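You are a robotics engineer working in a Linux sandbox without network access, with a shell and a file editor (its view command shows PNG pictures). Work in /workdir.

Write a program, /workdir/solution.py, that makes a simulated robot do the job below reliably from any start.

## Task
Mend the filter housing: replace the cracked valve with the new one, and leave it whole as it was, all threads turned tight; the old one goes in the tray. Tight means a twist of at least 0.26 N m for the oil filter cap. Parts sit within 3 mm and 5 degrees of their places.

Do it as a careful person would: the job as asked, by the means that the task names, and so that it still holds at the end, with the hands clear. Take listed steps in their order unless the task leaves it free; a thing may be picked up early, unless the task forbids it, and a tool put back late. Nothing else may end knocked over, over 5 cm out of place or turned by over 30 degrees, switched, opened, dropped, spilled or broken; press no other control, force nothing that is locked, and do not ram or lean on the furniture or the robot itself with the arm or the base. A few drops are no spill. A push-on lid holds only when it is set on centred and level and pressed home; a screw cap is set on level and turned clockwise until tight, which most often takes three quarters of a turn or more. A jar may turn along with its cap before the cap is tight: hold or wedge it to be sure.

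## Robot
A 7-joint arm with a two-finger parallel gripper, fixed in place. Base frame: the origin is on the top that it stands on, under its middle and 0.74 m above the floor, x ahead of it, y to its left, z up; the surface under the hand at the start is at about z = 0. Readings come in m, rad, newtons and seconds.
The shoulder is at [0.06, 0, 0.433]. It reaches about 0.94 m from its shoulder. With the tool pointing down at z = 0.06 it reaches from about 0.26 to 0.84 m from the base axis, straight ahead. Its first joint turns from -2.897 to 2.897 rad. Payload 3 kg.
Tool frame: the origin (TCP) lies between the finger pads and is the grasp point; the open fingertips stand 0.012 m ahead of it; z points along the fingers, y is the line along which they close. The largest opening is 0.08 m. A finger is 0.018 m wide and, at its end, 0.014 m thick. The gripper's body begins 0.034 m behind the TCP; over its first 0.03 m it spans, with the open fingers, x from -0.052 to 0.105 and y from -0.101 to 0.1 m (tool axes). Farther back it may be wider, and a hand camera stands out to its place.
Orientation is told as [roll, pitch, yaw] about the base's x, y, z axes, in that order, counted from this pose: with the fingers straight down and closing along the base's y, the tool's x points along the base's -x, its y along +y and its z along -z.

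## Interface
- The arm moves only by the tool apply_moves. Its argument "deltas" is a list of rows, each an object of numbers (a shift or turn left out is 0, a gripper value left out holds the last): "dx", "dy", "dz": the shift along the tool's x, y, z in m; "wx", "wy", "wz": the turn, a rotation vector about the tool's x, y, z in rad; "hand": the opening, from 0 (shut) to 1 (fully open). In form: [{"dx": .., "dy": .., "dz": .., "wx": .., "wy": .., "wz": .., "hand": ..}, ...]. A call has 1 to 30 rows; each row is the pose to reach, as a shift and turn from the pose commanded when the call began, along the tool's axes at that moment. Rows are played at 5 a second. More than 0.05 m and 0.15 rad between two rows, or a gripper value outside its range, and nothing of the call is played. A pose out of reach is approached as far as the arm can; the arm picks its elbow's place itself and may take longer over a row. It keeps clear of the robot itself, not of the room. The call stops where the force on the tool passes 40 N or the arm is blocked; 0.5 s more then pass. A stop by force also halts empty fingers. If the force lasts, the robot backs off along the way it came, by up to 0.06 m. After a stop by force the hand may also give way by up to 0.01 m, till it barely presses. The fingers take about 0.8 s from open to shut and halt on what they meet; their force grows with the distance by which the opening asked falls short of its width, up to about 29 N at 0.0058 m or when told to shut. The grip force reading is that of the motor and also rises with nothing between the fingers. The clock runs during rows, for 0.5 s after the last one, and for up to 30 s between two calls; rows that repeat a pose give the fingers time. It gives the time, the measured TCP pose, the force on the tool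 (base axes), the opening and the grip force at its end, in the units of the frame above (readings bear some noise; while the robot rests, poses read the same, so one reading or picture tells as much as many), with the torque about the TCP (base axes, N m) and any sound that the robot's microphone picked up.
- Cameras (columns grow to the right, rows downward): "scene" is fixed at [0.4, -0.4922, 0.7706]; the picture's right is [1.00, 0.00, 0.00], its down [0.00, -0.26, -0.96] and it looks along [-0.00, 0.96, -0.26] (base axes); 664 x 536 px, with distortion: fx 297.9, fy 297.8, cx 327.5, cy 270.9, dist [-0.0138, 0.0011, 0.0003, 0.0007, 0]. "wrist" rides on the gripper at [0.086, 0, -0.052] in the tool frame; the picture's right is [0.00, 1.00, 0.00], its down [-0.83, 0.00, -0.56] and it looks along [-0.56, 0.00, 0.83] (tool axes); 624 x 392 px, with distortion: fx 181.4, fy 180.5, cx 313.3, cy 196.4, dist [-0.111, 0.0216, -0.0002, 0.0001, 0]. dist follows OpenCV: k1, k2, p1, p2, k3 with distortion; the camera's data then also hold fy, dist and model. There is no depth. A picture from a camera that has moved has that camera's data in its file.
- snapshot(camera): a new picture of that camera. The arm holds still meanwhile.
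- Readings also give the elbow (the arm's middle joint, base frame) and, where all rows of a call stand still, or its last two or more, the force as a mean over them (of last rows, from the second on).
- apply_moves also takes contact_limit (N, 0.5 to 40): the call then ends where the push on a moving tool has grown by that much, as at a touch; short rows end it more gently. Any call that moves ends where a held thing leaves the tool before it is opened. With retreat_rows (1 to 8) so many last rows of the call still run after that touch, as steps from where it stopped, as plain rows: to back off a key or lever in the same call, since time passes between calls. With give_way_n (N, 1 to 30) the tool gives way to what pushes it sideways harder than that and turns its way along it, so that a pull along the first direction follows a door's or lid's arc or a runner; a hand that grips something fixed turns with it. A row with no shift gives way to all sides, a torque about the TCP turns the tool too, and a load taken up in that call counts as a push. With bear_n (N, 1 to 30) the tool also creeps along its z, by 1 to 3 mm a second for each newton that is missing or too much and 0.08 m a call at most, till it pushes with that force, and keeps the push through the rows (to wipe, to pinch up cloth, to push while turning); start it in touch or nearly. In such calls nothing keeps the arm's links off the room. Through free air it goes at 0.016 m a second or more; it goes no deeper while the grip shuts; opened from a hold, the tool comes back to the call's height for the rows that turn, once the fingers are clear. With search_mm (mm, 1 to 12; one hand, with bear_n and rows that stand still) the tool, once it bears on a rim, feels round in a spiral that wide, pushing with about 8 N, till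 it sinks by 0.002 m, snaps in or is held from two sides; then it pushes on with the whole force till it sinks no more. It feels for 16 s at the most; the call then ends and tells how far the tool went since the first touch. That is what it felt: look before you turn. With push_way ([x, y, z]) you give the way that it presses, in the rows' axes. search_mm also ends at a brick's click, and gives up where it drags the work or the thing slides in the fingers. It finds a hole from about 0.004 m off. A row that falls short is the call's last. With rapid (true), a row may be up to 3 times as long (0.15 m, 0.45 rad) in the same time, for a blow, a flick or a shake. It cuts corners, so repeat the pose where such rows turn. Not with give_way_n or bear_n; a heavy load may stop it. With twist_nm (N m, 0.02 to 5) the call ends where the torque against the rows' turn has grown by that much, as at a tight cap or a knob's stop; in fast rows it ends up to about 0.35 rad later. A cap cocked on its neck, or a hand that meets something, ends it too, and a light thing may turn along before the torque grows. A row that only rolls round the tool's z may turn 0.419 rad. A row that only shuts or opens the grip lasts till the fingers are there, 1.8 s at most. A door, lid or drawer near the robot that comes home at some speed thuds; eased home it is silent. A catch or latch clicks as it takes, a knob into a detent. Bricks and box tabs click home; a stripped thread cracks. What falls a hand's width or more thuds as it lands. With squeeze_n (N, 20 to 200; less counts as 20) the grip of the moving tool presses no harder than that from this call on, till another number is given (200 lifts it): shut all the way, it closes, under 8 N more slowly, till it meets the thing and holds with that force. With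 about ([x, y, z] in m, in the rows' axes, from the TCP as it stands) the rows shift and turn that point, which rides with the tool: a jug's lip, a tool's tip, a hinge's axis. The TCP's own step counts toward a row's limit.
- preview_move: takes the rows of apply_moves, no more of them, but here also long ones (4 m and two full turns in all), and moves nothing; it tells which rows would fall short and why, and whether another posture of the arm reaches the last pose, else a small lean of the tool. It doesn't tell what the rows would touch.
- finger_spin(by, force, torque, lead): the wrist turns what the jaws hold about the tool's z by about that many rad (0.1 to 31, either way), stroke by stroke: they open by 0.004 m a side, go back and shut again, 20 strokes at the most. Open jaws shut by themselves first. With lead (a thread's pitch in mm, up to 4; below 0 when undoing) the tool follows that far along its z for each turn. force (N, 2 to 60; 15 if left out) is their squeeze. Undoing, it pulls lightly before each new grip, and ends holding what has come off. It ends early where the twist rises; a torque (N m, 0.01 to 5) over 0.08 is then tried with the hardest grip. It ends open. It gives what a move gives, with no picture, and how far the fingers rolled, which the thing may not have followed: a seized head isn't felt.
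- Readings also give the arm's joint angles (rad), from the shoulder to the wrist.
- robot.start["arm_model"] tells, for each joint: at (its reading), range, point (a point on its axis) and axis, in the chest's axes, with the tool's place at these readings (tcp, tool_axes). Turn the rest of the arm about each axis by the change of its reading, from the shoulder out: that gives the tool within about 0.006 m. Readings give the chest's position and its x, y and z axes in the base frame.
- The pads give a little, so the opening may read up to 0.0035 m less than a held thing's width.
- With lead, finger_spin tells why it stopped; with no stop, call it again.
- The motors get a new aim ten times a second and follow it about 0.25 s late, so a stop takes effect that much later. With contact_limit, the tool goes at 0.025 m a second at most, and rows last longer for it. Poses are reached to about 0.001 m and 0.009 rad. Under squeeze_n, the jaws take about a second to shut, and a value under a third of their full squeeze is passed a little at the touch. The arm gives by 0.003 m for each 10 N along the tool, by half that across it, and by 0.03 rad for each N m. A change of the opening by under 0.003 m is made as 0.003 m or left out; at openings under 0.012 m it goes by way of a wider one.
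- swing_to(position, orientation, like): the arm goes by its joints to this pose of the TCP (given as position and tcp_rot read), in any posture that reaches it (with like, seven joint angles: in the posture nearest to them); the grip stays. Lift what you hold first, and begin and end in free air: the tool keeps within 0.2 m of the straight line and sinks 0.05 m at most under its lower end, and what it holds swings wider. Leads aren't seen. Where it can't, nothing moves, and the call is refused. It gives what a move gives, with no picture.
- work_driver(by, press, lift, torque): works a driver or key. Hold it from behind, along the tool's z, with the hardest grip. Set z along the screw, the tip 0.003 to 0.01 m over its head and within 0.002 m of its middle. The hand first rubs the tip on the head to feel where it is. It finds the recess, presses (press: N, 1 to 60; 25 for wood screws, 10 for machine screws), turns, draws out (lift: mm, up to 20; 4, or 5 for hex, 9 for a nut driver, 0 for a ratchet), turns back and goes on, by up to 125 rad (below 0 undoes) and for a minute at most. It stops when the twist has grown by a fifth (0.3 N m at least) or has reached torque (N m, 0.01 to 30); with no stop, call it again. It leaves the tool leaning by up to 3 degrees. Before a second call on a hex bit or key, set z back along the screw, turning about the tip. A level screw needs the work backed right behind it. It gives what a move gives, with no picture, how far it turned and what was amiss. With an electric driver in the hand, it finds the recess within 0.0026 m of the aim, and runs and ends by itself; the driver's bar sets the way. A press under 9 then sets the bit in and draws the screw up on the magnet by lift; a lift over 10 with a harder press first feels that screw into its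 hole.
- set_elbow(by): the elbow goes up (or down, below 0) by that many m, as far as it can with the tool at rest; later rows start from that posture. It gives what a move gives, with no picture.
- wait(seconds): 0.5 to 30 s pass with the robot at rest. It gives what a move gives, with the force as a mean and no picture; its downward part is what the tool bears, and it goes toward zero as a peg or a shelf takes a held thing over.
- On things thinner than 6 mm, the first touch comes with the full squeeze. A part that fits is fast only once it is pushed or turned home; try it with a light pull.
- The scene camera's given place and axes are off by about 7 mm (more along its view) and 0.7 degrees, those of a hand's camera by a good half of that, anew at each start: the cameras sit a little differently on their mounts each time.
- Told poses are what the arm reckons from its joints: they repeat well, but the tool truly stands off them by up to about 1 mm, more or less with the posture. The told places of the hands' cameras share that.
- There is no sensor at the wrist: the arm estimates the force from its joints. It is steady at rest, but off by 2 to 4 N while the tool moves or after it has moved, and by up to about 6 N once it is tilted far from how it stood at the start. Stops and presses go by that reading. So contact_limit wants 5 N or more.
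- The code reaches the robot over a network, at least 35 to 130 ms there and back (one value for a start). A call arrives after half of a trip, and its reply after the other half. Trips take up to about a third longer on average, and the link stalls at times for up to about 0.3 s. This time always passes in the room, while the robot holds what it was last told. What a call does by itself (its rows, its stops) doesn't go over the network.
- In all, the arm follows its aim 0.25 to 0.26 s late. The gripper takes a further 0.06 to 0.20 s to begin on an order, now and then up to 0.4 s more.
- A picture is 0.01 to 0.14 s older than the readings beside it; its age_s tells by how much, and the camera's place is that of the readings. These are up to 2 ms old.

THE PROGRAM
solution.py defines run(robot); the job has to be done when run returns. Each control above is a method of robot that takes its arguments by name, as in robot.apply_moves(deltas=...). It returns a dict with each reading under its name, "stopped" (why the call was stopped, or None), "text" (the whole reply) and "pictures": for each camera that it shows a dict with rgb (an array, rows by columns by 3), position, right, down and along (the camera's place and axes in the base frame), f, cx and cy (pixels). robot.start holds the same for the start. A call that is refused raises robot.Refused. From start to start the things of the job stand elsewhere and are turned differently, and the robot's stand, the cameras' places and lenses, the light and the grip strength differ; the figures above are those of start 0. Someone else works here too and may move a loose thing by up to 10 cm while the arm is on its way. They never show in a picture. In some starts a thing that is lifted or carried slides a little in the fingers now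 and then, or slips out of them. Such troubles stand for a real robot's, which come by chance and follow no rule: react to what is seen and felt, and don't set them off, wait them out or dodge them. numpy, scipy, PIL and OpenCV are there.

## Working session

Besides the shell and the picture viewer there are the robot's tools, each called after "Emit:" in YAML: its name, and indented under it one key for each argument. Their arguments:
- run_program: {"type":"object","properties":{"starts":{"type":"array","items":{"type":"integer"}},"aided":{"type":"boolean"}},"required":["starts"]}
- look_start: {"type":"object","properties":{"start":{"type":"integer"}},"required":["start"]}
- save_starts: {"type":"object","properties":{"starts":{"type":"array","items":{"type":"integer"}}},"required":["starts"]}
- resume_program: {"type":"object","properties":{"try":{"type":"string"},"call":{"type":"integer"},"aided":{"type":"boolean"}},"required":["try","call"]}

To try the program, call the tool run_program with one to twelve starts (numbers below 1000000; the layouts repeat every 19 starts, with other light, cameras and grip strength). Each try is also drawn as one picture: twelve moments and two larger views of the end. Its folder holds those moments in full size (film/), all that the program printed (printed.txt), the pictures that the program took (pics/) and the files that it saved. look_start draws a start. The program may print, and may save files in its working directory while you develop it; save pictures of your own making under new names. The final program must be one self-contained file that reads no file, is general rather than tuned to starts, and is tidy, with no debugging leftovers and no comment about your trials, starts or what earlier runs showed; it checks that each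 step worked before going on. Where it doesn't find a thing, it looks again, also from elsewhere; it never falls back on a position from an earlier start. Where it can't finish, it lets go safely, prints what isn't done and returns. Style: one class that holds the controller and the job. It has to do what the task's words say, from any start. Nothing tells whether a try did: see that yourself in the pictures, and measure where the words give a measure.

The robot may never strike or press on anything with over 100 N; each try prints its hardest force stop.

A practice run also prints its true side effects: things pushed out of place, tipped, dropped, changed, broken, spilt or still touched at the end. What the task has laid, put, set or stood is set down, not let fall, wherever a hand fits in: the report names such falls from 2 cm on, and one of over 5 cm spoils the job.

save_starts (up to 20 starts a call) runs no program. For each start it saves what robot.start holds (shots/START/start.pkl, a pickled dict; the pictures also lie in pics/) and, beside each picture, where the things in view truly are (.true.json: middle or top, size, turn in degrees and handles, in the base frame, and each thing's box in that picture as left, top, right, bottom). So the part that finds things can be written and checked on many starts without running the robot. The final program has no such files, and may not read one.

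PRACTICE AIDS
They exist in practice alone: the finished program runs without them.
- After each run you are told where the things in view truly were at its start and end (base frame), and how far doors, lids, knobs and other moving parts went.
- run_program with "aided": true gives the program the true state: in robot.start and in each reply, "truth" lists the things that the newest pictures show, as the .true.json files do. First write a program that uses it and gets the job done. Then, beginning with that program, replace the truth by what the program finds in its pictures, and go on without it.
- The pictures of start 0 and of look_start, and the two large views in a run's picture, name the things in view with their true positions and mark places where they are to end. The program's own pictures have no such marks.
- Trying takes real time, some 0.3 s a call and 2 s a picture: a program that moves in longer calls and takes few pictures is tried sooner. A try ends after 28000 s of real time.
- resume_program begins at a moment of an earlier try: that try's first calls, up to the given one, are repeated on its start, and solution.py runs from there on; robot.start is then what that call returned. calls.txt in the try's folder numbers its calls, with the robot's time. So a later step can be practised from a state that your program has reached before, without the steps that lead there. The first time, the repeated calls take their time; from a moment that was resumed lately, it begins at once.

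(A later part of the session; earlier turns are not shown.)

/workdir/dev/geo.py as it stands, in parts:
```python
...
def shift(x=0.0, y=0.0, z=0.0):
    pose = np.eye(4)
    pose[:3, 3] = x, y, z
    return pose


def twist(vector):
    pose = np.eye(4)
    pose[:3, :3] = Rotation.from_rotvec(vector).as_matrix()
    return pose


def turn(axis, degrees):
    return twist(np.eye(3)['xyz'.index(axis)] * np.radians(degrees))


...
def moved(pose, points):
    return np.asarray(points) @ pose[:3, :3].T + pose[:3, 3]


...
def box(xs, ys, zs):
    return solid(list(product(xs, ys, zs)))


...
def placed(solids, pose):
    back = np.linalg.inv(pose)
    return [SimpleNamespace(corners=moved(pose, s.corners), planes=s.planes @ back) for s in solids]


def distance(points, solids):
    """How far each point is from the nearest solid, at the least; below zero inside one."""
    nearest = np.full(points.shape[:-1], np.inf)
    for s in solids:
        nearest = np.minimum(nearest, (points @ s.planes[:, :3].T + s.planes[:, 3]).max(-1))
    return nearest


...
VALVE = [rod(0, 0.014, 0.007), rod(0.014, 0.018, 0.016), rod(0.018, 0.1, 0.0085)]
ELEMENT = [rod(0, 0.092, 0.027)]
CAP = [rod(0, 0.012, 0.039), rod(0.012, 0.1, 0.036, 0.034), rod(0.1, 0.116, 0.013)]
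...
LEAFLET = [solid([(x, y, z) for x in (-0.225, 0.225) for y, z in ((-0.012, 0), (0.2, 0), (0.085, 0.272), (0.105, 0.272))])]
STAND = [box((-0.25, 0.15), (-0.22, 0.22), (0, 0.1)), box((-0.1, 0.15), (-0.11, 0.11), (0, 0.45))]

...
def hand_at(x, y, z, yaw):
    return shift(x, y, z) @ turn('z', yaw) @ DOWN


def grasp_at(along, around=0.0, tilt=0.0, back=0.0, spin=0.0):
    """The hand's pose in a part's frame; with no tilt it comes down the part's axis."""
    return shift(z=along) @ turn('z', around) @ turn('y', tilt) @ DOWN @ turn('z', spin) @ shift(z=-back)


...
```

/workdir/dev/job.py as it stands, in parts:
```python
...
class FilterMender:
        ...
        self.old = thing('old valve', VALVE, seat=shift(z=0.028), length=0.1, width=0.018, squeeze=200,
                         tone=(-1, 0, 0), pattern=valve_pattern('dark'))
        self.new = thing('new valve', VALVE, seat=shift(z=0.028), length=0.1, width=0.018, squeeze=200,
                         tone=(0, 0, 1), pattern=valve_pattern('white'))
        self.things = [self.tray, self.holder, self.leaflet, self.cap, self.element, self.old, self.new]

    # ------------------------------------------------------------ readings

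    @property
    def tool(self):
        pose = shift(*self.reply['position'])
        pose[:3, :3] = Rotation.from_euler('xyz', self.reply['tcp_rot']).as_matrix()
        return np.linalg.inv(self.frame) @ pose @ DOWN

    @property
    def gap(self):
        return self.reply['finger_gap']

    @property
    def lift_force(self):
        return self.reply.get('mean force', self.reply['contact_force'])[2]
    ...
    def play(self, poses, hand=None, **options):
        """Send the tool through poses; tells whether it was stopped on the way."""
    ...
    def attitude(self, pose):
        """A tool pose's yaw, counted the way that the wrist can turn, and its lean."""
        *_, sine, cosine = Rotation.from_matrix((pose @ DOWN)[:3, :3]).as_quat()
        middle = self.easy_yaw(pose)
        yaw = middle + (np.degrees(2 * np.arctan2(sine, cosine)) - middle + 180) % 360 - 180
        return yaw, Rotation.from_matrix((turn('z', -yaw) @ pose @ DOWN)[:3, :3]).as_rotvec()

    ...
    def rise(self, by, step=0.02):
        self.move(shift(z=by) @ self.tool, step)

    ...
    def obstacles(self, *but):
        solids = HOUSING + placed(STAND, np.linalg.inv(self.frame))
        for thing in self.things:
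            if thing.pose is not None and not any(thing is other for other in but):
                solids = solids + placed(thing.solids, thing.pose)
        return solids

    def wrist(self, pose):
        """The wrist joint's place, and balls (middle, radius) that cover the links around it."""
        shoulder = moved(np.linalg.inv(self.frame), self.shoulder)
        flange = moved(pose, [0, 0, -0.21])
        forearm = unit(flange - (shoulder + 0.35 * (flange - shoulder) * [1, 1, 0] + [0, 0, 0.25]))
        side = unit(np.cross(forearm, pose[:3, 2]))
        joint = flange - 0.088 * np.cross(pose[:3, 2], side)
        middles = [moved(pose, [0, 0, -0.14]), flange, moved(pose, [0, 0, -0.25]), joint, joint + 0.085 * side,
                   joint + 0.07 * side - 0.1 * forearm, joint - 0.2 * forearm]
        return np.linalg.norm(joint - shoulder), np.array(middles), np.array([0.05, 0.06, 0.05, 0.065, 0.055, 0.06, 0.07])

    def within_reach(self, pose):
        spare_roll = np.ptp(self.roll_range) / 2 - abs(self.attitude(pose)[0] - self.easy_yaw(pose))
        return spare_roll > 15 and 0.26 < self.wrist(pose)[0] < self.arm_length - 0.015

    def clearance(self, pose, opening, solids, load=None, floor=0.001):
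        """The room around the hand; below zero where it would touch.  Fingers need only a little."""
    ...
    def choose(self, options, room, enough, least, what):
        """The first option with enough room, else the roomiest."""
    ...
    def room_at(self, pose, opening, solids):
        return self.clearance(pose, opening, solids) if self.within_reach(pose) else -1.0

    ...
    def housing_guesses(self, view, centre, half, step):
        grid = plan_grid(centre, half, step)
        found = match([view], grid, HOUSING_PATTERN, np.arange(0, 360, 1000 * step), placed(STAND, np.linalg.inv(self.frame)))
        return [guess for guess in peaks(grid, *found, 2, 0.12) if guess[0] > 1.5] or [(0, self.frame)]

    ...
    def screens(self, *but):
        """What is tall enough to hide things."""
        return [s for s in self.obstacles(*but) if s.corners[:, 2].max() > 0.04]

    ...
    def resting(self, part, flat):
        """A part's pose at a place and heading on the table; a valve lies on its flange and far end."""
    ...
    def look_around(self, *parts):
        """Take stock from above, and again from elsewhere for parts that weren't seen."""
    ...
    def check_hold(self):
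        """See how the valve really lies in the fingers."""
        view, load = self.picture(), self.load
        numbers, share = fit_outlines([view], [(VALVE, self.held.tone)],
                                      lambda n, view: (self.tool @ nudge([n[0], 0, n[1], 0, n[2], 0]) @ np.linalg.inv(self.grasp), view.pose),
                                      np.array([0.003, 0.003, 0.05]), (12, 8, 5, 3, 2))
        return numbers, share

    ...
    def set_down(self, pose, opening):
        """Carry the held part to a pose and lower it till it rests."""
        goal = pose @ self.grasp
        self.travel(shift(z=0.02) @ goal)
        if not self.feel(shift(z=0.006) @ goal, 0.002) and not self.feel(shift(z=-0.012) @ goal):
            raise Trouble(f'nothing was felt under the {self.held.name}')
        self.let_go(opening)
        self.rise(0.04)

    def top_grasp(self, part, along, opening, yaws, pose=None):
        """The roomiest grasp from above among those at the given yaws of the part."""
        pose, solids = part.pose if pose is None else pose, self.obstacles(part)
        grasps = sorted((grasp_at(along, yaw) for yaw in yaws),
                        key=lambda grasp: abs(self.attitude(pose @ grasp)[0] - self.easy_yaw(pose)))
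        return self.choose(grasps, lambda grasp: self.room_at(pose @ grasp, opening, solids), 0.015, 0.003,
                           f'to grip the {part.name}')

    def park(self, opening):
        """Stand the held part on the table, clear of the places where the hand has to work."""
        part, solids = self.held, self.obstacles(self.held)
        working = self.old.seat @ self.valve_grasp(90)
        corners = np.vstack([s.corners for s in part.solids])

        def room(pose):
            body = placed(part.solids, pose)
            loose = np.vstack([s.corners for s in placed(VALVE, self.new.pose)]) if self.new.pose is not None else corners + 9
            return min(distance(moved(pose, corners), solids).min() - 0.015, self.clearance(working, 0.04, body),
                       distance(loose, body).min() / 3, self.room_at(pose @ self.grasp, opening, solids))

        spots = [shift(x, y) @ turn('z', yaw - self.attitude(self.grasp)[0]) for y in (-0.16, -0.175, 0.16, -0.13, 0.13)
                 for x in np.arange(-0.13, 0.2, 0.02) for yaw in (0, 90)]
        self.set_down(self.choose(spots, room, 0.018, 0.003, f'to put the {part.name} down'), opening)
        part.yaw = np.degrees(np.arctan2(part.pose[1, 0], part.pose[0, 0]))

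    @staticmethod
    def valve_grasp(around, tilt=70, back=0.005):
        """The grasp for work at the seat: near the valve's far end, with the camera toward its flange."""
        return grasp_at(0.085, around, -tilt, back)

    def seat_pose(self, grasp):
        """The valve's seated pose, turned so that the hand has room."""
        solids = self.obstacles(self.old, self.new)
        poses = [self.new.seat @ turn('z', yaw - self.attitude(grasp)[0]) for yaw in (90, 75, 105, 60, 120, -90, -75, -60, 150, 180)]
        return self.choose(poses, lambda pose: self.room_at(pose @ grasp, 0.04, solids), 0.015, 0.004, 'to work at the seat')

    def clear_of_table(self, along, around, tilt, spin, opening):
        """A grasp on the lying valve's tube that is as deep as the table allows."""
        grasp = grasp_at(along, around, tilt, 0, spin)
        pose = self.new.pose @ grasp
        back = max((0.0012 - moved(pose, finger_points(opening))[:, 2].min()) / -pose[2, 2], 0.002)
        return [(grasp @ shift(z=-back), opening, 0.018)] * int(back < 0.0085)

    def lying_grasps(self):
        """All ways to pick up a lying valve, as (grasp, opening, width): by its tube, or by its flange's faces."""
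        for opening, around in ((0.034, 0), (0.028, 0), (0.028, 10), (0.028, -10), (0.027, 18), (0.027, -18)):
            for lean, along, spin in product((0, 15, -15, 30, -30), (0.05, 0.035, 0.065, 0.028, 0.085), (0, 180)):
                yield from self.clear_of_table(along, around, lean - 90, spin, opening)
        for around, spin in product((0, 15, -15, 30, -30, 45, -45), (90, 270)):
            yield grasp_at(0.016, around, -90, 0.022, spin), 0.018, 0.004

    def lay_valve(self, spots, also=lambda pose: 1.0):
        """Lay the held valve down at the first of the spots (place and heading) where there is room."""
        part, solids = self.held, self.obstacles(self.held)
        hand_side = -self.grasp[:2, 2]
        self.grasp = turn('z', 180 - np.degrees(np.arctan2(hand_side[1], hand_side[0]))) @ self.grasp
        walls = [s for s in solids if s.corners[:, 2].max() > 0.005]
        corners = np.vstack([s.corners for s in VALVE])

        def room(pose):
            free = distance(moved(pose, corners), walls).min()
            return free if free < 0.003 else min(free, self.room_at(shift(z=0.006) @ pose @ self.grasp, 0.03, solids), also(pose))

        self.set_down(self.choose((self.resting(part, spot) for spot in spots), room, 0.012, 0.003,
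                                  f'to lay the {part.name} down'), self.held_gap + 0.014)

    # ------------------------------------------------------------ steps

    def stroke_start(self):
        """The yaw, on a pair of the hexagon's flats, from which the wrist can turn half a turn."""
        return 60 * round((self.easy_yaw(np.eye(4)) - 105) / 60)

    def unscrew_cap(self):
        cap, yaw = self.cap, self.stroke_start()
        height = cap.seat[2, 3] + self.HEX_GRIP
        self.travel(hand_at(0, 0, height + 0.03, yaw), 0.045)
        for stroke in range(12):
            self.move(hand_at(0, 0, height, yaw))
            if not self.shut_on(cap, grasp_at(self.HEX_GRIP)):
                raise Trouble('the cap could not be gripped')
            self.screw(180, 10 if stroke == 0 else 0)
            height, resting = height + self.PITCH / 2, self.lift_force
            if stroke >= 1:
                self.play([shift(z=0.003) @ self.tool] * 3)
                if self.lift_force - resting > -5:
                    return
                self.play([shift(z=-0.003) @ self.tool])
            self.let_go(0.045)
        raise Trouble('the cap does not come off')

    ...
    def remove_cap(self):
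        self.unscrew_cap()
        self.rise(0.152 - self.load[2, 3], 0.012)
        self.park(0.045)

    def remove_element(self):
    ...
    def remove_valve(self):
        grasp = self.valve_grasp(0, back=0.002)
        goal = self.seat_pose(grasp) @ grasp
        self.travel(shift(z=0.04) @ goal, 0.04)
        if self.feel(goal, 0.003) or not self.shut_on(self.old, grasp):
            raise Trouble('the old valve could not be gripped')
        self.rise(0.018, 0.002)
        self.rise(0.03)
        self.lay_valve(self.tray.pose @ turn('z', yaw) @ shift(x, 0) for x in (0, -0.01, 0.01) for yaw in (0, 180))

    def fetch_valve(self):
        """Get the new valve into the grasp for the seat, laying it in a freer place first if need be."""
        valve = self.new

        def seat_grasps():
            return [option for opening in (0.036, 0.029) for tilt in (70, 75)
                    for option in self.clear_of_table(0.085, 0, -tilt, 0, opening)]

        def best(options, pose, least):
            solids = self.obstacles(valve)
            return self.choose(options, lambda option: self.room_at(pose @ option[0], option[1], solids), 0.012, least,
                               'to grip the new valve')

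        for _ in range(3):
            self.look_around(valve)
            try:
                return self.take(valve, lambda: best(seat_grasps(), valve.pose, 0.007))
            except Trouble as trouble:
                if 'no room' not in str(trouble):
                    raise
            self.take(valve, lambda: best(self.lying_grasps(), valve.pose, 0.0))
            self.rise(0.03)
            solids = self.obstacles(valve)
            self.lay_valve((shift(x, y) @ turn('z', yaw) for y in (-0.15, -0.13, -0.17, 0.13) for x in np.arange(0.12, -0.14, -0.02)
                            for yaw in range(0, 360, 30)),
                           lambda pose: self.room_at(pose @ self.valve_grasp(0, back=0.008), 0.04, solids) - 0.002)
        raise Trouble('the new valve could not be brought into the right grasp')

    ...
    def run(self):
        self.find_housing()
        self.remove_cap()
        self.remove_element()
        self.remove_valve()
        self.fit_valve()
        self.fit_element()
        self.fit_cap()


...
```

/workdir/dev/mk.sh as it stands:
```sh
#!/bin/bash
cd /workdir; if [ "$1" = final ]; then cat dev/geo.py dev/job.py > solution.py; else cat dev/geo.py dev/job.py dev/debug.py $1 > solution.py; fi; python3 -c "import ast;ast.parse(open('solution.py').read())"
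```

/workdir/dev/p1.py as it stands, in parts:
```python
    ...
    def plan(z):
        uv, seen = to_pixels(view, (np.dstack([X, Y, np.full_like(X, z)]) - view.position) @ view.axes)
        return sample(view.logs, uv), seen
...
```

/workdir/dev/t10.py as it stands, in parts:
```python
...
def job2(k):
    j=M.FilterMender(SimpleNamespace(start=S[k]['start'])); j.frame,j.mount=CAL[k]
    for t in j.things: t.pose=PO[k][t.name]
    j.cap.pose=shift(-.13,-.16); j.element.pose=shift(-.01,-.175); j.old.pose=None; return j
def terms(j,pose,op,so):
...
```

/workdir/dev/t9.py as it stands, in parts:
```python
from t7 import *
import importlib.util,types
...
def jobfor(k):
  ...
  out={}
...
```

```bash
cd /workdir && python3 - <<'E'
s=open('dev/job.py').read()
s=s.replace("joint + 0.085 * side,","joint + 0.08 * side,").replace("[0.05, 0.06, 0.05, 0.065, 0.055, 0.06, 0.07]","[0.05, 0.06, 0.05, 0.06, 0.05, 0.055, 0.07]")
a=s.index("    def park(self"); b=s.index("    @staticmethod\n    def valve_grasp")
s=s[:a]+'''    def park(self, opening):
        """Stand the held part on the table, clear of the places where the hand has to work."""
        part, solids = self.held, self.obstacles(self.held)
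        grasp = self.valve_grasp()
        working = [pose @ grasp for pose in (self.seat_pose(grasp), self.lying_pose(self.old, grasp, self.tray_spots()), self.new.pose)]
        corners = np.vstack([s.corners for s in part.solids])

        def room(pose):
            body = placed(part.solids, pose)
            free = min(distance(moved(pose, corners), solids).min(), distance(moved(self.new.pose, AXIS), body).min() - 0.02)
            return free if free < 0.003 else min(free, self.room_at(pose @ self.grasp, opening, solids),
                                                 *(self.clearance(hand, 0.04, body, floor=-1) for hand in working))

        spots = [shift(x, y) @ turn('z', yaw - self.attitude(self.grasp)[0]) for y in (-0.17, -0.185, 0.14, 0.17, -0.14, 0.11)
                 for x in np.arange(-0.13, 0.2, 0.02) for yaw in (0, 90)]
        self.set_down(self.choose(spots, room, 0.016, 0.003, f'to put the {part.name} down'), opening)
        part.yaw = np.degrees(np.arctan2(part.pose[1, 0], part.pose[0, 0]))

'''+s[b:]
s=s.replace('''    def valve_grasp(around, tilt=70, back=0.005):''','''    def valve_grasp():''').replace("return grasp_at(0.085, around, -tilt, back)","return grasp_at(0.085, 0, -70, 0.005)")
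s=s.replace("solids = self.obstacles(self.old, self.new)\n        poses = [self.new.seat","solids = self.obstacles(self.old, self.new, self.element, self.held)\n        poses = [self.new.seat")
a=s.index("    def lay_valve("); b=s.index("    # ------------------------------------------------------------ steps")
s=s[:a]+'''    def tray_spots(self):
        return [self.tray.pose @ turn('z', yaw) @ shift(x, 0) for x in (0, -0.01) for yaw in (180, 0, 150, 330, 210, 30, 90, 270)]

    def lying_pose(self, part, grasp, spots, also=lambda pose: 1.0):
        """A valve's pose at the first of the spots (place and heading) where it and the hand have room."""
        solids = self.obstacles(part, self.held)
        walls = [s for s in solids if s.corners[:, 2].max() > 0.005]
        corners = np.vstack([s.corners for s in VALVE])

        def room(pose):
            free = distance(moved(pose, corners), walls).min()
            return free if free < 0.003 else min(free, self.room_at(shift(z=0.005) @ pose @ grasp, 0.03, solids), also(pose))

        return self.choose((self.resting(part, spot) for spot in spots), room, 0.012, 0.002, f'to lay the {part.name} down')

    def lay_valve(self, spots, **more):
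        hand_side = -self.grasp[:2, 2]
        self.grasp = turn('z', 180 - np.degrees(np.arctan2(hand_side[1], hand_side[0]))) @ self.grasp
        self.set_down(self.lying_pose(self.held, self.grasp, spots, **more), self.held_gap + 0.014)

'''+s[b:]
s=s.replace('''            height, resting = height + self.PITCH / 2, self.lift_force
            if stroke >= 1:
                self.play([shift(z=0.003) @ self.tool] * 3)
                if self.lift_force - resting > -5:
                    return
''','''            height, before = height + self.PITCH / 2, self.tool[2, 3]
            if stroke >= 1:
                self.play([shift(z=0.003) @ self.tool] * 3)
                if self.tool[2, 3] > before + 0.0018:
                    return
''')
s=s.replace("grasp = self.valve_grasp(0, back=0.002)","grasp = self.valve_grasp()")
s=s.replace("self.lay_valve(self.tray.pose @ turn('z', yaw) @ shift(x, 0) for x in (0, -0.01, 0.01) for yaw in (0, 180))","self.lay_valve(self.tray_spots())")
a=s.index("    def fetch_valve("); b=s.index("        self.rise(0.04)\n        self.check_hold()")
s=s[:a]+'''    def best_grasp(self, options, least):
        solids = self.obstacles(self.new)
        return self.choose(options, lambda option: self.room_at(self.new.pose @ option[0], option[1], solids), 0.012, least,
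                           'to grip the new valve')

    def seat_grasp(self, least=0.005):
        return self.best_grasp([option for opening in (0.036, 0.029) for tilt in (70, 75)
                                for option in self.clear_of_table(0.085, 0, -tilt, 0, opening)], least)

    def ready_valve(self):
        """Lay the new valve where it can be taken with the grasp for the seat, unless it lies so already."""
        if self.new.pose is None:
            self.look_around(self.new)
        try:
            self.seat_grasp(0.008)
        except Trouble:
            self.take(self.new, lambda: self.best_grasp(self.lying_grasps(), -0.004))
            self.rise(0.03)
            solids = self.obstacles(self.new)
            self.lay_valve((shift(x, y) @ turn('z', yaw) for y in (-0.16, -0.14, 0.13) for x in np.arange(0.1, -0.14, -0.02)
                            for yaw in (0, 30, -30, 60, -60, 90, -90, 180)),
                           also=lambda pose: self.room_at(shift(z=0.003) @ pose @ self.valve_grasp(), 0.04, solids))

    def fit_valve(self):
        self.take(self.new, self.seat_grasp)
'''+s[b:]
s=s.replace("        self.remove_cap()\n        self.remove_element()","        self.ready_valve()\n        self.remove_cap()\n        self.remove_element()")
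s=s.replace('''    @property
    def lift_force(self):
        return self.reply.get('mean force', self.reply['contact_force'])[2]

''','')
open('dev/job.py','w').write(s)
g=open('dev/geo.py').read()
g=g.replace("ELEMENT = [rod","AXIS = np.outer(np.linspace(0, 0.1, 6), [0, 0, 1])\nELEMENT = [rod")
open('dev/geo.py','w').write(g)
E
cat > dev/t12.py <<'E'
from t10 import *
# dry run of the placing plans
for k in range(19):
    t=time.time(); j=job2(k); j.cap.pose=j.cap.seat; j.element.pose=j.element.seat; j.old.pose=j.old.seat; out=[]
    def take(part,plan):
        g,op,w=plan(); j.held,j.grasp,j.held_gap=part,g,w; out.append(('take',w,round(1000*j.room_at(part.pose@g,op,j.obstacles(part)))))
    def set_down(pose,op):
        j.held.pose=pose; out.append((j.held.name[:3],*np.round(pose[:2,3]*1000).astype(int).tolist(),round(j.attitude(pose@j.grasp)[0]))); j.held=None
    j.take=take; j.set_down=set_down; j.rise=lambda *a:None
    try:
        j.ready_valve()
        j.held,j.grasp=j.cap,M.grasp_at(.1135); j.park(.045)
        j.held,j.grasp=j.element,j.top_grasp(j.element,.078,.08,range(0,360,15)); j.park(.08)
        g=j.valve_grasp(); P=j.seat_pose(g)@g; out.append(('seat',round(j.attitude(P)[0]),round(1000*j.room_at(P,.04,j.obstacles(j.old)))))
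        j.held,j.grasp,j.held_gap=j.old,g,.018; j.lay_valve(j.tray_spots())
        take(j.new,j.seat_grasp)
    except M.Trouble as e: out.append(e)
    print(k,*out,round(time.time()-t,1))
E
python3 dev/t12.py; dev/mk.sh
```

```text
0 ('take', 0.018, 13) ('new', 50, -160, 0) ('cap', -70, 140, 0) there is no room to grip the element 0.5
1 ('take', 0.018, 10) ('new', 100, -110, 90) ('cap', -130, -170, 0) ('ele', 70, 110, 90) ('seat', 90, 19) ('old', 330, -110, 180) ('take', 0.018, 28) 0.7
2 ('take', 0.004, 13) ('new', 50, -160, 90) ('cap', 170, 110, 0) ('ele', -70, 110, 90) ('seat', 90, 19) ('old', 330, -110, 180) ('take', 0.018, 14) 1.2
3 ('take', 0.018, 7) ('new', 30, -160, 180) ('cap', 170, 110, 0) ('ele', -130, 140, 90) ('seat', 90, 19) ('old', 330, -110, 180) ('take', 0.018, 14) 1.2
4 ('take', 0.018, 18) ('new', -10, -160, 180) ('cap', 70, 140, 90) ('ele', -110, 110, 90) ('seat', 90, 19) ('old', 330, -110, 180) ('take', 0.018, 21) 0.6
5 ('take', 0.018, 14) ('new', 50, -160, 0) ('cap', -70, -170, 0) there is no room to put the element down 0.4
6 ('take', 0.004, 10) ('new', 50, -160, -90) there is no room to put the cap down 0.6
7 ('take', 0.004, 26) ('new', 50, -160, 90) ('cap', -130, 110, 90) ('ele', 70, 110, 90) ('seat', 90, 19) ('old', 330, -110, 180) ('take', 0.018, 14) 1.0
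8 ('take', 0.004, 19) ('new', 50, -160, -90) there is no room to put the cap down 0.6
9 ('take', 0.004, 20) ('new', 50, -160, 90) there is no room to put the cap down 0.5
10 ('take', 0.018, 20) ('new', 50, -160, 0) ('cap', 190, 140, 0) ('ele', -130, 110, 90) ('seat', 90, 19) ('old', 330, -110, 180) ('take', 0.018, 14) 0.4
11 ('take', 0.018, 18) ('new', 50, -160, 0) ('cap', -130, 140, 0) ('ele', 30, 140, 90) ('seat', 90, 19) ('old', 330, -110, 180) ('take', 0.018, 14) 0.4
12 ('take', 0.018, 3) ('new', 50, -160, 180) ('cap', -110, -170, 0) ('ele', 110, 110, 90) ('seat', 90, 19) ('old', 330, -110, 180) ('take', 0.018, 14) 0.6
13 ('take', 0.018, 13) ('new', 50, -160, 180) there is no room to put the cap down 0.5
14 ('take', 0.004, -2) ('new', 50, -160, -90) ('cap', 170, 110, 90) ('ele', -130, 110, 90) ('seat', 90, 19) ('old', 330, -110, 180) ('take', 0.018, 14) 1.3
15 there is no room to grip the new valve 0.2
16 ('take', 0.018, 14) ('new', 50, -160, 0) there is no room to put the cap down 1.0
17 ('take', 0.004, 16) ('new', 50, -160, -90) there is no room to put the cap down 0.5
18 ('take', 0.004, 15) ('new', 50, -160, 90) ('cap', 70, 140, 90) ('ele', -70, -170, 0) ('seat', 90, 16) ('old', 330, -110, 180) ('take', 0.018, 14) 0.6
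```

```bash
cd /workdir && cat tmp/kin.py; cat > dev/t13.py <<'E'
from t10 import *
from scipy.spatial.transform import Rotation as Ro
def fk(start,q):
    am=start['arm_model']; P=np.array(am['point'])+start['chest position']; A=np.array(am['axis']); T=np.eye(4); pts=[];axs=[]
    for i in range(7):
        pts.append(moved(T,P[i])); axs.append(T[:3,:3]@A[i])
        T=T@shift(*P[i])@twist(A[i]*(q[i]-am['at'][i]))@shift(*-P[i])
    return np.array(pts),np.array(axs)
if __name__=='__main__':
    j=job2(2); Fi=np.linalg.inv(j.frame)
    pts,axs=fk(S[2]['start'],[-.1,.8,.6,2.3,.9,.9,-2.8]); print(moved(Fi,pts)[3:], (axs@Fi[:3,:3].T)[3:])
    pts,axs=fk(S[2]['start'],[.6,.6,0,2.2,0,.4,-.2]); print(moved(Fi,pts)[3:], (axs@Fi[:3,:3].T)[3:])
    g=j.valve_grasp(); P=j.seat_pose(g)@g; print(j.wrist(P)[1])
    for k in range(19):
        j=job2(k); Fi=np.linalg.inv(j.frame); print(k,moved(Fi,[[.06,0,0],[.143,.215,0]])[:,:2].ravel(),round(np.degrees(np.arctan2(Fi[1,0],Fi[0,0]))),end=' |')
E
python3 dev/t13.py
```

```text
import numpy as np, pickle
from scipy.spatial.transform import Rotation as Rot
from scipy.optimize import least_squares
d=pickle.load(open('/workdir/shots/0/start.pkl','rb')); M=d['arm_model']; CH=np.array(d['chest position'])
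at=np.array(M['at']); rng=np.array(M['range']); pt=np.array(M['point']); ax=np.array(M['axis']); ax/=np.linalg.norm(ax,axis=1)[:,None]
def fk(q,full=False):
    R=np.eye(3); t=np.zeros(3); P=[];A=[]
    for i in range(7):
        P.append(R@pt[i]+t+CH); A.append(R@ax[i])
        Ri=Rot.from_rotvec(ax[i]*(q[i]-at[i])).as_matrix()
        t=t+R@(pt[i]-Ri@pt[i]); R=R@Ri
    p=R@M['tcp']+t+CH; Rt=R@np.array(M['tool_axes']).T
    return (p,Rt,np.array(P),np.array(A)) if full else (p,Rt)
mid=rng.mean(1); half=(rng[:,1]-rng[:,0])/2
def ik(p,R,q0,w=0.003):
    def f(q):
        a,b=fk(q); return np.r_[a-p,0.3*Rot.from_matrix(b@R.T).as_rotvec(),w*((q-mid)/half)**3,0.001*q[2]]
    r=least_squares(f,np.clip(q0,rng[:,0]+1e-3,rng[:,1]-1e-3),bounds=(rng[:,0],rng[:,1]))
    return r.x,np.linalg.norm(r.fun[:6])
[[-0.22 -0.27  0.6 ]
 [-0.03 -0.19  0.27]
 [-0.03 -0.19  0.27]
 [ 0.   -0.12  0.15]] [[ 0.39  0.83  0.41]
 [ 0.29  0.3  -0.91]
 [ 0.93  0.14  0.35]
 [-0.    0.93 -0.38]]
[[-0.19 -0.13  0.65]
 [ 0.02 -0.17  0.31]
 [ 0.02 -0.17  0.31]
 [ 0.1  -0.19  0.2 ]] [[ 0.18  0.98  0.  ]
 [ 0.33 -0.06 -0.94]
 [ 0.18  0.98  0.  ]
 [-0.06  0.01 -1.  ]]
[[-0.   -0.14  0.16]
 [-0.   -0.2   0.19]
 [-0.   -0.24  0.2 ]
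 [-0.04 -0.18  0.26]
 [ 0.03 -0.16  0.3 ]
 [-0.03 -0.15  0.38]
 [-0.14 -0.15  0.43]]
0 [-0.38 -0.14 -0.17 -0.04] -45 |1 [-0.48  0.01 -0.27  0.11] -45 |2 [-0.43 -0.09 -0.22  0.01] -45 |3 [-0.48 -0.1  -0.57  0.11] 45 |4 [-0.48 -0.09 -0.27  0.01] -45 |5 [-0.48 -0.09 -0.27  0.01] -45 |6 [-0.38 -0.09 -0.17  0.01] -45 |7 [-0.43 -0.19 -0.22 -0.09] -45 |8 [-0.48 -0.14 -0.27 -0.04] -45 |9 [-0.48 -0.19 -0.27 -0.09] -45 |10 [-0.48 -0.19 -0.27 -0.09] -45 |11 [-0.48 -0.19 -0.27 -0.09] -45 |12 [-0.52 -0.08 -0.74 -0.  ] 90 |13 [-0.43 -0.05 -0.52  0.16] 45 |14 [-0.48 -0.19 -0.27 -0.09] -45 |15 [-0.43 -0.14 -0.22 -0.04] -45 |16 [-0.48 -0.14 -0.27 -0.05] -45 |17 [-0.48 -0.14 -0.27 -0.04] -45 |18 [-0.48 -0.09 -0.27  0.01] -45 |
```

```bash
cd /workdir && python3 - <<'E'
s=open('dev/job.py').read()
s=s.replace("0.26 < self.wrist(pose)[0]","0.22 < self.wrist(pose)[0]")
s=s.replace('''for y in (-0.17, -0.185, 0.14, 0.17, -0.14, 0.11)
                 for x in np.arange(-0.13, 0.2, 0.02) for yaw in (0, 90)]''','''for y in (-0.14, -0.165, -0.195, -0.115, 0.14, 0.17, 0.11)
                 for x in np.arange(-0.17, 0.2, 0.02) for yaw in (0, 45, 90, 135, -45)]''')
s=s.replace("self.choose(spots, room, 0.016, 0.003, f'to put","self.choose(spots, room, 0.013, 0.003, f'to put")
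s=s.replace('''            return free if free < 0.003 else min(free, self.room_at(pose @ self.grasp, opening, solids),
''','''            return free if free < 0.003 else min(free, self.room_at(pose @ self.grasp, opening, solids),
                                                 *(self.clearance(other.pose @ other.parked_by, 0.045, body) for other in parked),
''')
s=s.replace('''        corners = np.vstack([s.corners for s in part.solids])

        def room(pose):
            body =''','''        corners = np.vstack([s.corners for s in part.solids])
        parked = []

        def room(pose):
            body =''')
s=s.replace("                                                 *(self.clearance(other.pose @ other.parked_by, 0.045, body) for other in parked),\n","").replace("        parked = []\n","")
s=s.replace("for opening, around in ((0.034, 0), (0.028, 0), (0.028, 10), (0.028, -10), (0.027, 18), (0.027, -18)):","for opening, around in ((0.034, 0), (0.028, 0), (0.028, 10), (0.028, -10), (0.027, 18), (0.027, -18)):")
open('dev/job.py','w').write(s)
E
python3 dev/t12.py; sed -i 's/^for k in (2,15,10)/XX/' dev/t12.py; cat > dev/t14.py <<'E'
from t10 import *
from itertools import product
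j=job2(15); so=j.obstacles(j.new); R=[]
for lean,al,ar,sp in product((0,8,15,22,30),(.028,.035,.05,.065),(0,10,14,18,22,26),(0,180)):
  for sg in (1,-1):
    for g,op,w in j.clear_of_table(al,sg*ar,lean-90,sp,.027):
        t,y=terms(j,j.new.pose@g,op,so); 
        if t[4]>5: R.append((min(3*t[0],t[1],t[2]).round(),lean,al,sg*ar,sp,t.round()))
R.sort(key=lambda r:-r[0]); print(*R[:10],sep='\n')
E
python3 dev/t14.py
```

```text
0 ('take', 0.018, 13) ('new', 50, -160, 0) ('cap', -90, 140, 0) there is no room to grip the element 1.1
1 ('take', 0.018, 10) ('new', 100, -110, 90) ('cap', -110, -140, 0) ('ele', -170, -195, 45) ('seat', 90, 18) ('old', 330, -110, 180) ('take', 0.018, 28) 1.1
2 ('take', 0.004, 13) ('new', 50, -160, 90) ('cap', 170, 110, 45) ('ele', -90, 140, 90) ('seat', 90, 19) ('old', 330, -110, 180) ('take', 0.018, 14) 2.7
3 ('take', 0.018, 7) ('new', 30, -160, 180) ('cap', 170, 110, 45) ('ele', -50, -195, 0) ('seat', 90, 19) ('old', 330, -110, 180) ('take', 0.018, 14) 2.5
4 ('take', 0.018, 18) ('new', -10, -160, 180) ('cap', 30, 140, 135) ('ele', -70, -165, 0) ('seat', 90, 18) ('old', 330, -110, 180) ('take', 0.018, 21) 1.3
5 ('take', 0.018, 14) ('new', 50, -160, 0) ('cap', -90, -195, 45) there is no room to put the element down 1.6
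6 ('take', 0.004, 10) ('new', 50, -160, -90) there is no room to put the cap down 1.4
7 ('take', 0.004, 26) ('new', 50, -160, 90) ('cap', -150, 110, 45) ('ele', 50, 110, 90) ('seat', 90, 19) ('old', 330, -110, 180) ('take', 0.018, 14) 2.4
8 ('take', 0.004, 19) ('new', 50, -160, -90) ('cap', -70, -195, 45) there is no room to put the element down 1.8
9 ('take', 0.004, 20) ('new', 50, -160, 90) ('cap', -170, 140, 0) there is no room to put the element down 1.9
10 ('take', 0.018, 20) ('new', 50, -160, 0) ('cap', 190, 140, 0) ('ele', -170, 110, 45) ('seat', 90, 19) ('old', 330, -110, 180) ('take', 0.018, 14) 1.7
11 ('take', 0.018, 18) ('new', 50, -160, 0) ('cap', -170, 140, 0) ('ele', -70, 140, 135) ('seat', 90, 19) ('old', 330, -110, 180) ('take', 0.018, 14) 1.6
12 ('take', 0.018, 3) ('new', 50, -160, 180) ('cap', -110, -140, 0) ('ele', 90, 110, 90) ('seat', 90, 18) ('old', 330, -110, 180) ('take', 0.018, 14) 1.1
13 ('take', 0.018, 13) ('new', 50, -160, 180) there is no room to put the cap down 0.9
14 ('take', 0.004, -2) ('new', 50, -160, -90) ('cap', -170, 110, 45) ('ele', 50, 110, 90) ('seat', 90, 19) ('old', 330, -110, 180) ('take', 0.018, 14) 1.4
15 there is no room to grip the new valve 0.1
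16 ('take', 0.018, 14) ('new', 50, -160, 0) ('cap', -70, -195, 90) ('ele', -170, 110, 90) ('seat', 105, 11) ('old', 330, -110, 180) ('take', 0.018, 14) 1.4
17 ('take', 0.004, 16) ('new', 50, -160, -90) ('cap', -170, 110, 45) ('ele', -50, -195, 0) ('seat', 90, 19) ('old', 330, -110, 180) ('take', 0.018, 14) 1.2
18 ('take', 0.004, 15) ('new', 50, -160, 90) ('cap', -110, 140, 45) ('ele', -70, -165, 0) ('seat', 90, 18) ('old', 330, -110, 180) ('take', 0.018, 14) 0.9
(np.float64(5.0), 15, 0.05, 10, 0, array([35.,  5.,  5.,  1., 11.]))
(np.float64(5.0), 15, 0.05, 10, 180, array([35.,  7.,  5.,  1., 11.]))
(np.float64(3.0), 22, 0.028, 10, 180, array([44.,  3.,  4.,  1.,  6.]))
(np.float64(-2.0), 22, 0.028, 14, 180, array([42., -2., 13.,  1., 13.]))
(np.float64(-3.0), 15, 0.035, 14, 180, array([40.,  1., -3.,  1., 29.]))
(np.float64(-4.0), 15, 0.035, 10, 180, array([42.,  7., -4.,  1., 21.]))
(np.float64(-5.0), 8, 0.065, 10, 0, array([29., 10., -5.,  1., 19.]))
(np.float64(-5.0), 8, 0.065, 10, 180, array([29., 10., -5.,  1., 19.]))
(np.float64(-8.0), 22, 0.028, 10, 0, array([44., -8.,  4.,  1.,  6.]))
(np.float64(-8.0), 22, 0.028, 14, 0, array([42., -8., 13.,  1., 13.]))
```

```bash
cd /workdir && cat > dev/t14.py <<'E'
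from t10 import *
for k in (0,5,6,8,13):
  j=job2(k); j.cap.pose=None; j.element.pose=j.element.seat; j.new.pose=j.resting(j.new,shift(.1,-.16)); so=j.obstacles(); g=j.valve_grasp()
  j.held=None
  W=[pose @ g for pose in (j.seat_pose(g), j.lying_pose(j.old, g, j.tray_spots()), j.new.pose)]
  for x,y in ((-.11,-.165),(-.13,-.14),(-.11,-.195)):
    body=placed(M.CAP,shift(x,y))
    print(k,x,y,[round(1000*j.clearance(w,.04,body,floor=-1)) for w in W],[(terms(j,M.hand_at(x,y,.1135,yaw),.045,so)[0][[1,2,4]].round().tolist()) for yaw in (0,90)], ((distance(j.wrist(M.hand_at(x,y,.1135,0))[1],so)-j.wrist(M.hand_at(x,y,.1135,0))[2])*1000).round())
E
python3 dev/t14.py
```

```text
0 -0.11 -0.165 [22, 41, 37] [[24.0, -24.0, 507.0], [24.0, -24.0, 507.0]] [ 69.  59.  69.  -9.  17. -24. -17.]
0 -0.13 -0.14 [18, 41, 37] [[5.0, -36.0, 525.0], [4.0, -36.0, 525.0]] [ 37.  27.  37. -36.   9. -31. -14.]
0 -0.11 -0.195 [26, 41, 37] [[45.0, -29.0, 503.0], [45.0, -29.0, 503.0]] [ 90.  80.  90.   6.   8. -29. -17.]
5 -0.11 -0.165 [22, 41, 37] [[74.0, -13.0, 411.0], [86.0, -13.0, 411.0]] [120. 126. 175.  91.  64.  20. -13.]
5 -0.13 -0.14 [18, 41, 37] [[77.0, -28.0, 433.0], [83.0, -28.0, 433.0]] [114. 126. 143.  63.  61.  16. -28.]
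5 -0.11 -0.195 [26, 41, 37] [[88.0, -1.0, 404.0], [104.0, -1.0, 404.0]] [143. 137. 176. 109.  81.  31.  -1.]
6 -0.11 -0.165 [22, 41, 37] [[58.0, -33.0, 500.0], [58.0, -33.0, 500.0]] [104.  94. 104.  17.   2. -33. -18.]
6 -0.13 -0.14 [18, 41, 37] [[27.0, -39.0, 521.0], [27.0, -39.0, 521.0]] [ 72.  62.  72. -12.  -3. -39. -15.]
6 -0.11 -0.195 [26, 41, 37] [[80.0, -31.0, 491.0], [80.0, -31.0, 491.0]] [125. 115. 125.  34.  13. -31. -19.]
8 -0.11 -0.165 [22, 41, 37] [[74.0, -30.0, 418.0], [86.0, -30.0, 418.0]] [120. 126. 140.  63.  84.  35. -30.]
8 -0.13 -0.14 [18, 41, 37] [[62.0, -27.0, 438.0], [67.0, -27.0, 438.0]] [108.  98. 108.  35.  79.  30. -27.]
8 -0.11 -0.195 [26, 41, 37] [[88.0, -21.0, 415.0], [104.0, -21.0, 415.0]] [143. 137. 161.  80.  72.  26. -21.]
13 -0.11 -0.165 [22, 41, 37] [[47.0, -26.0, 447.0], [48.0, -26.0, 447.0]] [104. 126. 144.  55.  40.   3. -26.]
13 -0.13 -0.14 [18, 41, 37] [[47.0, -22.0, 471.0], [48.0, -22.0, 471.0]] [104. 102. 112.  25.  37.  -0. -22.]
13 -0.11 -0.195 [26, 41, 37] [[47.0, -27.0, 437.0], [48.0, -27.0, 437.0]] [104. 137. 165.  73.  55.   3. -27.]
```

```bash
cd /workdir && python3 - <<'E'
s=open('dev/job.py').read()
s=s.replace("self.arm_length - 0.015","self.arm_length - 0.009")
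open('dev/job.py','w').write(s)
g=open('dev/geo.py').read()
g=g.replace("STAND = [box((-0.25, 0.15), (-0.22, 0.22), (0, 0.1)), box((-0.1, 0.15), (-0.11, 0.11), (0, 0.45))]",
"STAND = [box((-0.25, 0.15), (-0.22, 0.22), (0, 0.1)), box((-0.1, 0.15), (-0.11, 0.11), (0, 0.2))]\nROBOT = STAND + [box((-0.1, 0.15), (-0.11, 0.11), (0.2, 0.45))]")
open('dev/geo.py','w').write(g)
s=open('dev/job.py').read()
s=s.replace("np.arange(0, 360, 1000 * step), placed(STAND,","np.arange(0, 360, 1000 * step), placed(ROBOT,")
s=s.replace("return [s for s in self.obstacles(*but) if s.corners[:, 2].max() > 0.04]","return [s for s in self.obstacles(*but) + placed(ROBOT[2:], np.linalg.inv(self.frame)) if s.corners[:, 2].max() > 0.04]")
s=s.replace('''for y in (-0.14, -0.165, -0.195, -0.115, 0.14, 0.17, 0.11)
                 for x in np.arange(-0.17, 0.2, 0.02) for yaw in (0, 45, 90, 135, -45)]''','''for y in (-0.125, -0.165, -0.195, 0.14, 0.17, 0.11)
                 for x in np.arange(-0.15, 0.2, 0.02) for yaw in (0, 45, 90, 135, -45)]''')
open('dev/job.py','w').write(s)
E
python3 dev/t12.py
```

```text
0 ('take', 0.018, 13) ('new', 50, -160, 0) ('cap', -90, -195, 0) ('ele', -150, 140, 0) ('seat', 90, 17) ('old', 330, -110, 180) ('take', 0.018, 14) 1.1
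1 ('take', 0.018, 10) ('new', 100, -110, 90) ('cap', -150, -125, 0) ('ele', -70, -165, 135) ('seat', 90, 18) ('old', 330, -110, 180) ('take', 0.018, 28) 0.9
2 ('take', 0.004, 13) ('new', 50, -160, 90) ('cap', -150, -125, 0) ('ele', -70, -165, 135) ('seat', 90, 18) ('old', 330, -110, 180) ('take', 0.018, 14) 0.8
3 ('take', 0.018, 7) ('new', 30, -160, 180) ('cap', -150, -125, 0) ('ele', -70, -165, 135) ('seat', 90, 18) ('old', 330, -110, 180) ('take', 0.018, 14) 0.9
4 ('take', 0.018, 18) ('new', 90, -160, 0) ('cap', 30, 140, 135) ('ele', 130, 140, 135) ('seat', 90, 19) ('old', 330, -110, 180) ('take', 0.018, 18) 1.5
5 ('take', 0.018, 14) ('new', 50, -160, 0) ('cap', -150, -125, 0) ('ele', -70, -165, 135) ('seat', 90, 18) ('old', 330, -110, 180) ('take', 0.018, 14) 0.4
6 ('take', 0.004, 10) ('new', 50, -160, -90) ('cap', -110, -195, 0) ('ele', -110, -125, 45) ('seat', 90, 19) ('old', 330, -110, 180) ('take', 0.018, 14) 1.4
7 ('take', 0.004, 26) ('new', 50, -160, 90) ('cap', -150, -125, 0) ('ele', -70, -165, 135) ('seat', 90, 18) ('old', 330, -110, 180) ('take', 0.018, 14) 0.4
8 ('take', 0.004, 19) ('new', 50, -160, -90) ('cap', -150, -125, 0) ('ele', -70, -165, 135) ('seat', 90, 18) ('old', 330, -110, 180) ('take', 0.018, 14) 0.5
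9 ('take', 0.004, 20) ('new', 50, -160, 90) ('cap', -150, -125, 0) ('ele', -70, -165, 135) ('seat', 90, 18) ('old', 330, -110, 180) ('take', 0.018, 14) 0.8
10 ('take', 0.018, 20) ('new', 50, -160, 0) ('cap', -150, -125, 0) ('ele', -70, -165, 135) ('seat', 90, 18) ('old', 330, -110, 180) ('take', 0.018, 14) 0.5
11 ('take', 0.018, 18) ('new', 50, -160, 0) ('cap', -150, -125, 0) ('ele', -70, -165, 135) ('seat', 90, 18) ('old', 330, -110, 180) ('take', 0.018, 14) 0.4
12 ('take', 0.018, 3) ('new', 50, -160, 180) ('cap', -150, -125, 0) ('ele', -70, -165, 135) ('seat', 90, 18) ('old', 330, -110, 180) ('take', 0.018, 14) 0.7
13 ('take', 0.018, 13) ('new', 50, -160, 180) ('cap', -150, -125, 0) ('ele', -70, -165, 135) ('seat', 90, 18) ('old', 330, -110, 180) ('take', 0.018, 14) 0.5
14 ('take', 0.004, -2) ('new', 50, -160, -90) ('cap', -150, -125, 0) ('ele', -70, -165, 135) ('seat', 90, 18) ('old', 330, -110, 180) ('take', 0.018, 14) 0.9
15 ('take', 0.018, 5) ('new', 100, -110, 90) ('cap', -130, -125, 0) ('ele', -90, -195, 90) ('seat', 90, 15) ('old', 330, -110, 180) ('take', 0.018, 28) 0.9
16 ('take', 0.018, 14) ('new', 50, -160, 0) ('cap', -150, -125, 0) ('ele', -70, -165, 135) ('seat', 90, 18) ('old', 330, -110, 180) ('take', 0.018, 14) 0.7
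17 ('take', 0.004, 16) ('new', 50, -160, -90) ('cap', -150, -125, 0) ('ele', -70, -165, 135) ('seat', 90, 18) ('old', 330, -110, 180) ('take', 0.018, 14) 0.5
18 ('take', 0.018, 13) ('new', 50, -160, 0) ('cap', -150, -125, 0) ('ele', -70, -165, 135) ('seat', 90, 18) ('old', 330, -110, 180) ('take', 0.018, 14) 0.3
```

```bash
cd /workdir && dev/mk.sh && cat > dev/show.sh <<'E'
#!/bin/bash
# show.sh run_folder [grep pattern] : compact log
f=$(ls -d /workdir/runs/*$1* | tail -1); grep -E "${2:-.}" $f/log.txt | sed -E 's/ q [-0-9. ]+ / /; s/stopped in row/STOP/; s/the force on the tool changed by as much as was asked.*/touch/' | cut -c1-${3:-170}
E
chmod +x dev/show.sh
```

```text
(no output)
```

Emit:
run_program:
  starts: [2]
  aided: true

```text
start 2: the program ran to its end; ended at 200 s after 98 calls; force stops 2, the hardest at 40 N; side effects: filter cap is still touched; picture: runs/021_start2/film.png
truly, at the start (base frame, m): new valve middle [0.303, 0.553, 0.013], turned 11.0 degrees; oil filter cap middle [0.3, 0.364, 0.106], turned 45.0 degrees; scrap tray top [0.576, 0.485, 0.004], turned 45.0 degrees; leaflet middle [0.131, 0.602, 0.133], turned 44.0 degrees; valve holder middle [0.463, 0.569, 0.01], turned 45.0 degrees
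truly, at the end (base frame, m): oil filter element middle [0.3, 0.364, 0.092], turned 45.0 degrees; new valve middle [0.485, 0.321, 0.013], turned -24.0 degrees; oil filter cap middle [0.284, 0.17, 0.13], turned 104.0 degrees; cracked valve middle [0.3, 0.364, 0.078], turned 45.0 degrees; scrap tray top [0.576, 0.485, 0.004], turned 45.0 degrees
Traceback (most recent call last):
  File "solution.py", line 736, in set_down
    self.travel(shift(z=0.02) @ goal)
    ~~~~~~~~~~~^^^^^^^^^^^^^^^^^^^^^^
  File "solution.py", line 466, in travel
    self.move(goal, 0.025)
    ~~~~~~~~~^^^^^^^^^^^^^
  File "solution.py", line 448, in move
    raise Trouble('a pose was out of reach')
<run_path>.Trouble: a pose was out of reach
calls 98 sim 199.8 cpu 15
```

```bash
cd /workdir && sed -n '13,40p;98,112p' runs/021_start2/log.txt | cut -c1-260
```

```text
   FOUND new valve 135.9 131.9 13.1 err 0.6 0.5 0.1 tilt 95/94
13 move<travel<take t34 p 116.1 91.8 309.8 F -0 -2 -2 Tz-0.18 gap18.1 q 1.3 0.3 -0.2 2.1 0.1 0.9 -1.1 
14 move<travel<take t36 p 110.3 113.7 309.6 F -1 -2 -1 Tz-0.04 gap18.1 q 1.2 0.3 -0.1 2.0 -0.0 0.9 -1.8 
15 move<travel<take t39 p 108.8 112.9 88.0 F -2 -2 1 Tz-0.04 gap18.1 q 1.2 0.7 -0.1 2.0 0.0 0.5 -1.8 
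16 snapshot picture<confirm<take
   FOUND new valve 134.2 132.7 13.1 err -1.1 1.2 0.1 tilt 95/94
17 move<take<ready_valve t41 p 108.5 114.3 63.9 F -1 -1 0 Tz-0.12 gap18.1 q 1.2 0.8 -0.0 2.0 0.0 0.5 -1.8 
18 feel<take<ready_valve t44 p 108.3 114.0 38.1 F -4 -3 4 Tz-0.10 gap17.6 q 1.2 0.8 -0.1 1.9 0.1 0.4 -1.9 
19 set_fingers<shut_on<take t45 p 108.6 114.0 38.2 F -4 -3 4 Tz-0.09 gap2.7 q 1.2 0.8 -0.1 1.9 0.1 0.4 -1.9 stopped in row 1: the force on the tool passed its limit at 40 N (the readi
20 set_fingers<shut_on<take t46 p 108.7 114.1 38.2 F -2 -3 -1 Tz-0.09 gap2.7 q 1.2 0.8 -0.1 1.9 0.1 0.4 -1.9 
21 move<rise<ready_valve t47 p 108.6 114.1 68.6 F -2 -2 -2 Tz-0.02 gap2.7 q 1.2 0.8 -0.1 2.0 0.0 0.5 -1.8 
22 move<travel<set_down t49 p 108.1 114.0 142.9 F -1 -1 -1 Tz0.03 gap2.7 q 1.2 0.6 -0.1 2.1 0.0 0.6 -1.8 
23 move<travel<set_down t51 p 67.8 -160.3 143.6 F -1 -1 -1 Tz0.01 gap2.7 q 0.9 0.5 -0.2 2.3 0.2 0.5 -1.9 
24 move<travel<set_down t53 p 68.5 -159.7 58.1 F -1 0 -1 Tz0.05 gap2.7 q 0.8 0.7 -0.1 2.2 0.3 0.3 -1.9 
25 feel<set_down<lay_valve t55 p 68.5 -160.4 43.9 F -1 -0 0 Tz-0.02 gap2.7 q 0.8 0.7 -0.1 2.2 0.3 0.3 -1.9 
26 feel<set_down<lay_valve t58 p 67.8 -160.0 37.8 F -2 -1 1 Tz0.03 gap2.7 q 0.8 0.7 -0.1 2.2 0.3 0.3 -1.9 stopped in row 9: the force on the tool changed by as much as was asked; th
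27 set_fingers<let_go<set_down t58 p 67.8 -160.0 37.8 F -1 -1 1 Tz0.05 gap16.8 q 0.8 0.7 -0.1 2.2 0.3 0.3 -1.9 
28 set_fingers<let_go<set_down t59 p 67.8 -160.0 37.8 F -1 -1 1 Tz0.05 gap16.8 q 0.8 0.7 -0.1 2.2 0.3 0.3 -1.9 
29 move<rise<set_down t60 p 67.3 -159.8 77.9 F -2 -2 0 Tz-0.10 gap16.8 q 0.8 0.6 -0.2 2.3 0.3 0.4 -1.9 
30 move<travel<unscrew_cap t62 p 67.0 -160.4 191.3 F -0 -1 -1 Tz-0.09 gap16.8 q 0.9 0.3 -0.3 2.3 0.1 0.6 -1.8 
31 move<travel<unscrew_cap t67 p -0.3 0.2 191.2 F -1 -2 0 Tz-0.10 gap44.7 q 1.7 0.2 -0.6 2.6 0.4 0.4 1.0 
32 move<unscrew_cap<remove_cap t68 p -0.0 -0.2 161.8 F -2 -1 1 Tz-0.08 gap44.7 q 1.6 0.3 -0.5 2.6 0.5 0.3 0.9 
33 set_fingers<shut_on<unscrew_cap t70 p 0.3 -0.0 161.9 F -1 -1 1 Tz-0.09 gap23.5 q 1.6 0.3 -0.5 2.6 0.5 0.3 0.9 
34 set_fingers<shut_on<unscrew_cap t70 p 0.3 -0.0 161.9 F -0 -0 1 Tz-0.06 gap23.5 q 1.6 0.3 -0.5 2.6 0.5 0.3 0.9 
35 screw<unscrew_cap<remove_cap t76 p 0.3 -0.1 163.1 F -1 -2 -1 Tz-0.02 gap23.5 q 1.1 0.3 -0.1 2.6 0.0 0.3 -1.4 
36 screw<unscrew_cap<remove_cap t77 p 0.3 -0.1 163.4 F -1 -1 -1 Tz0.08 gap23.5 q 0.9 0.3 0.1 2.6 -0.1 0.3 -1.8 
37 set_fingers<let_go<unscrew_cap t78 p 0.4 -0.1 163.3 F -0 -2 -1 Tz0.00 gap44.5 q 0.9 0.3 0.1 2.6 -0.0 0.3 -1.9 
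38 set_fingers<let_go<unscrew_cap t79 p 0.3 -0.1 163.3 F 0 -2 -1 Tz0.00 gap44.5 q 0.9 0.3 0.1 2.6 -0.0 0.3 -1.9 
96 move<rise<remove_cap t193 p -0.3 0.1 265.8 F -0 -2 -3 Tz-0.24 gap23.5 q 0.8 -0.0 0.2 2.6 0.0 0.6 -1.9 
97 move<travel<set_down t198 p -150.0 -125.3 266.3 F -0 0 -1 Tz-0.05 gap23.5 q 1.3 -0.7 -0.9 3.0 -0.8 0.8 0.4 
98 move<travel<set_down t200 p -149.1 -125.3 184.9 F -0 0 -2 Tz0.06 gap23.5 q 1.6 -0.2 -1.2 3.0 -0.8 0.3 0.4  out of reach, approached as far as the arm can: row 4 (row 4: the arm would meet the robot's body; short by 0.007 m and 0.0 rad)
Traceback (most recent call last):
  File "solution.py", line 1005, in run
    try: job.run()
         ~~~~~~~^^
  File "solution.py", line 947, in run
    self.remove_cap()
    ~~~~~~~~~~~~~~~^^
  File "solution.py", line 848, in remove_cap
    self.park(0.045)
    ~~~~~~~~~^^^^^^^
  File "solution.py", line 765, in park
    self.set_down(self.choose(spots, room, 0.013, 0.003, f'to put the {part.name} down'), opening)
```

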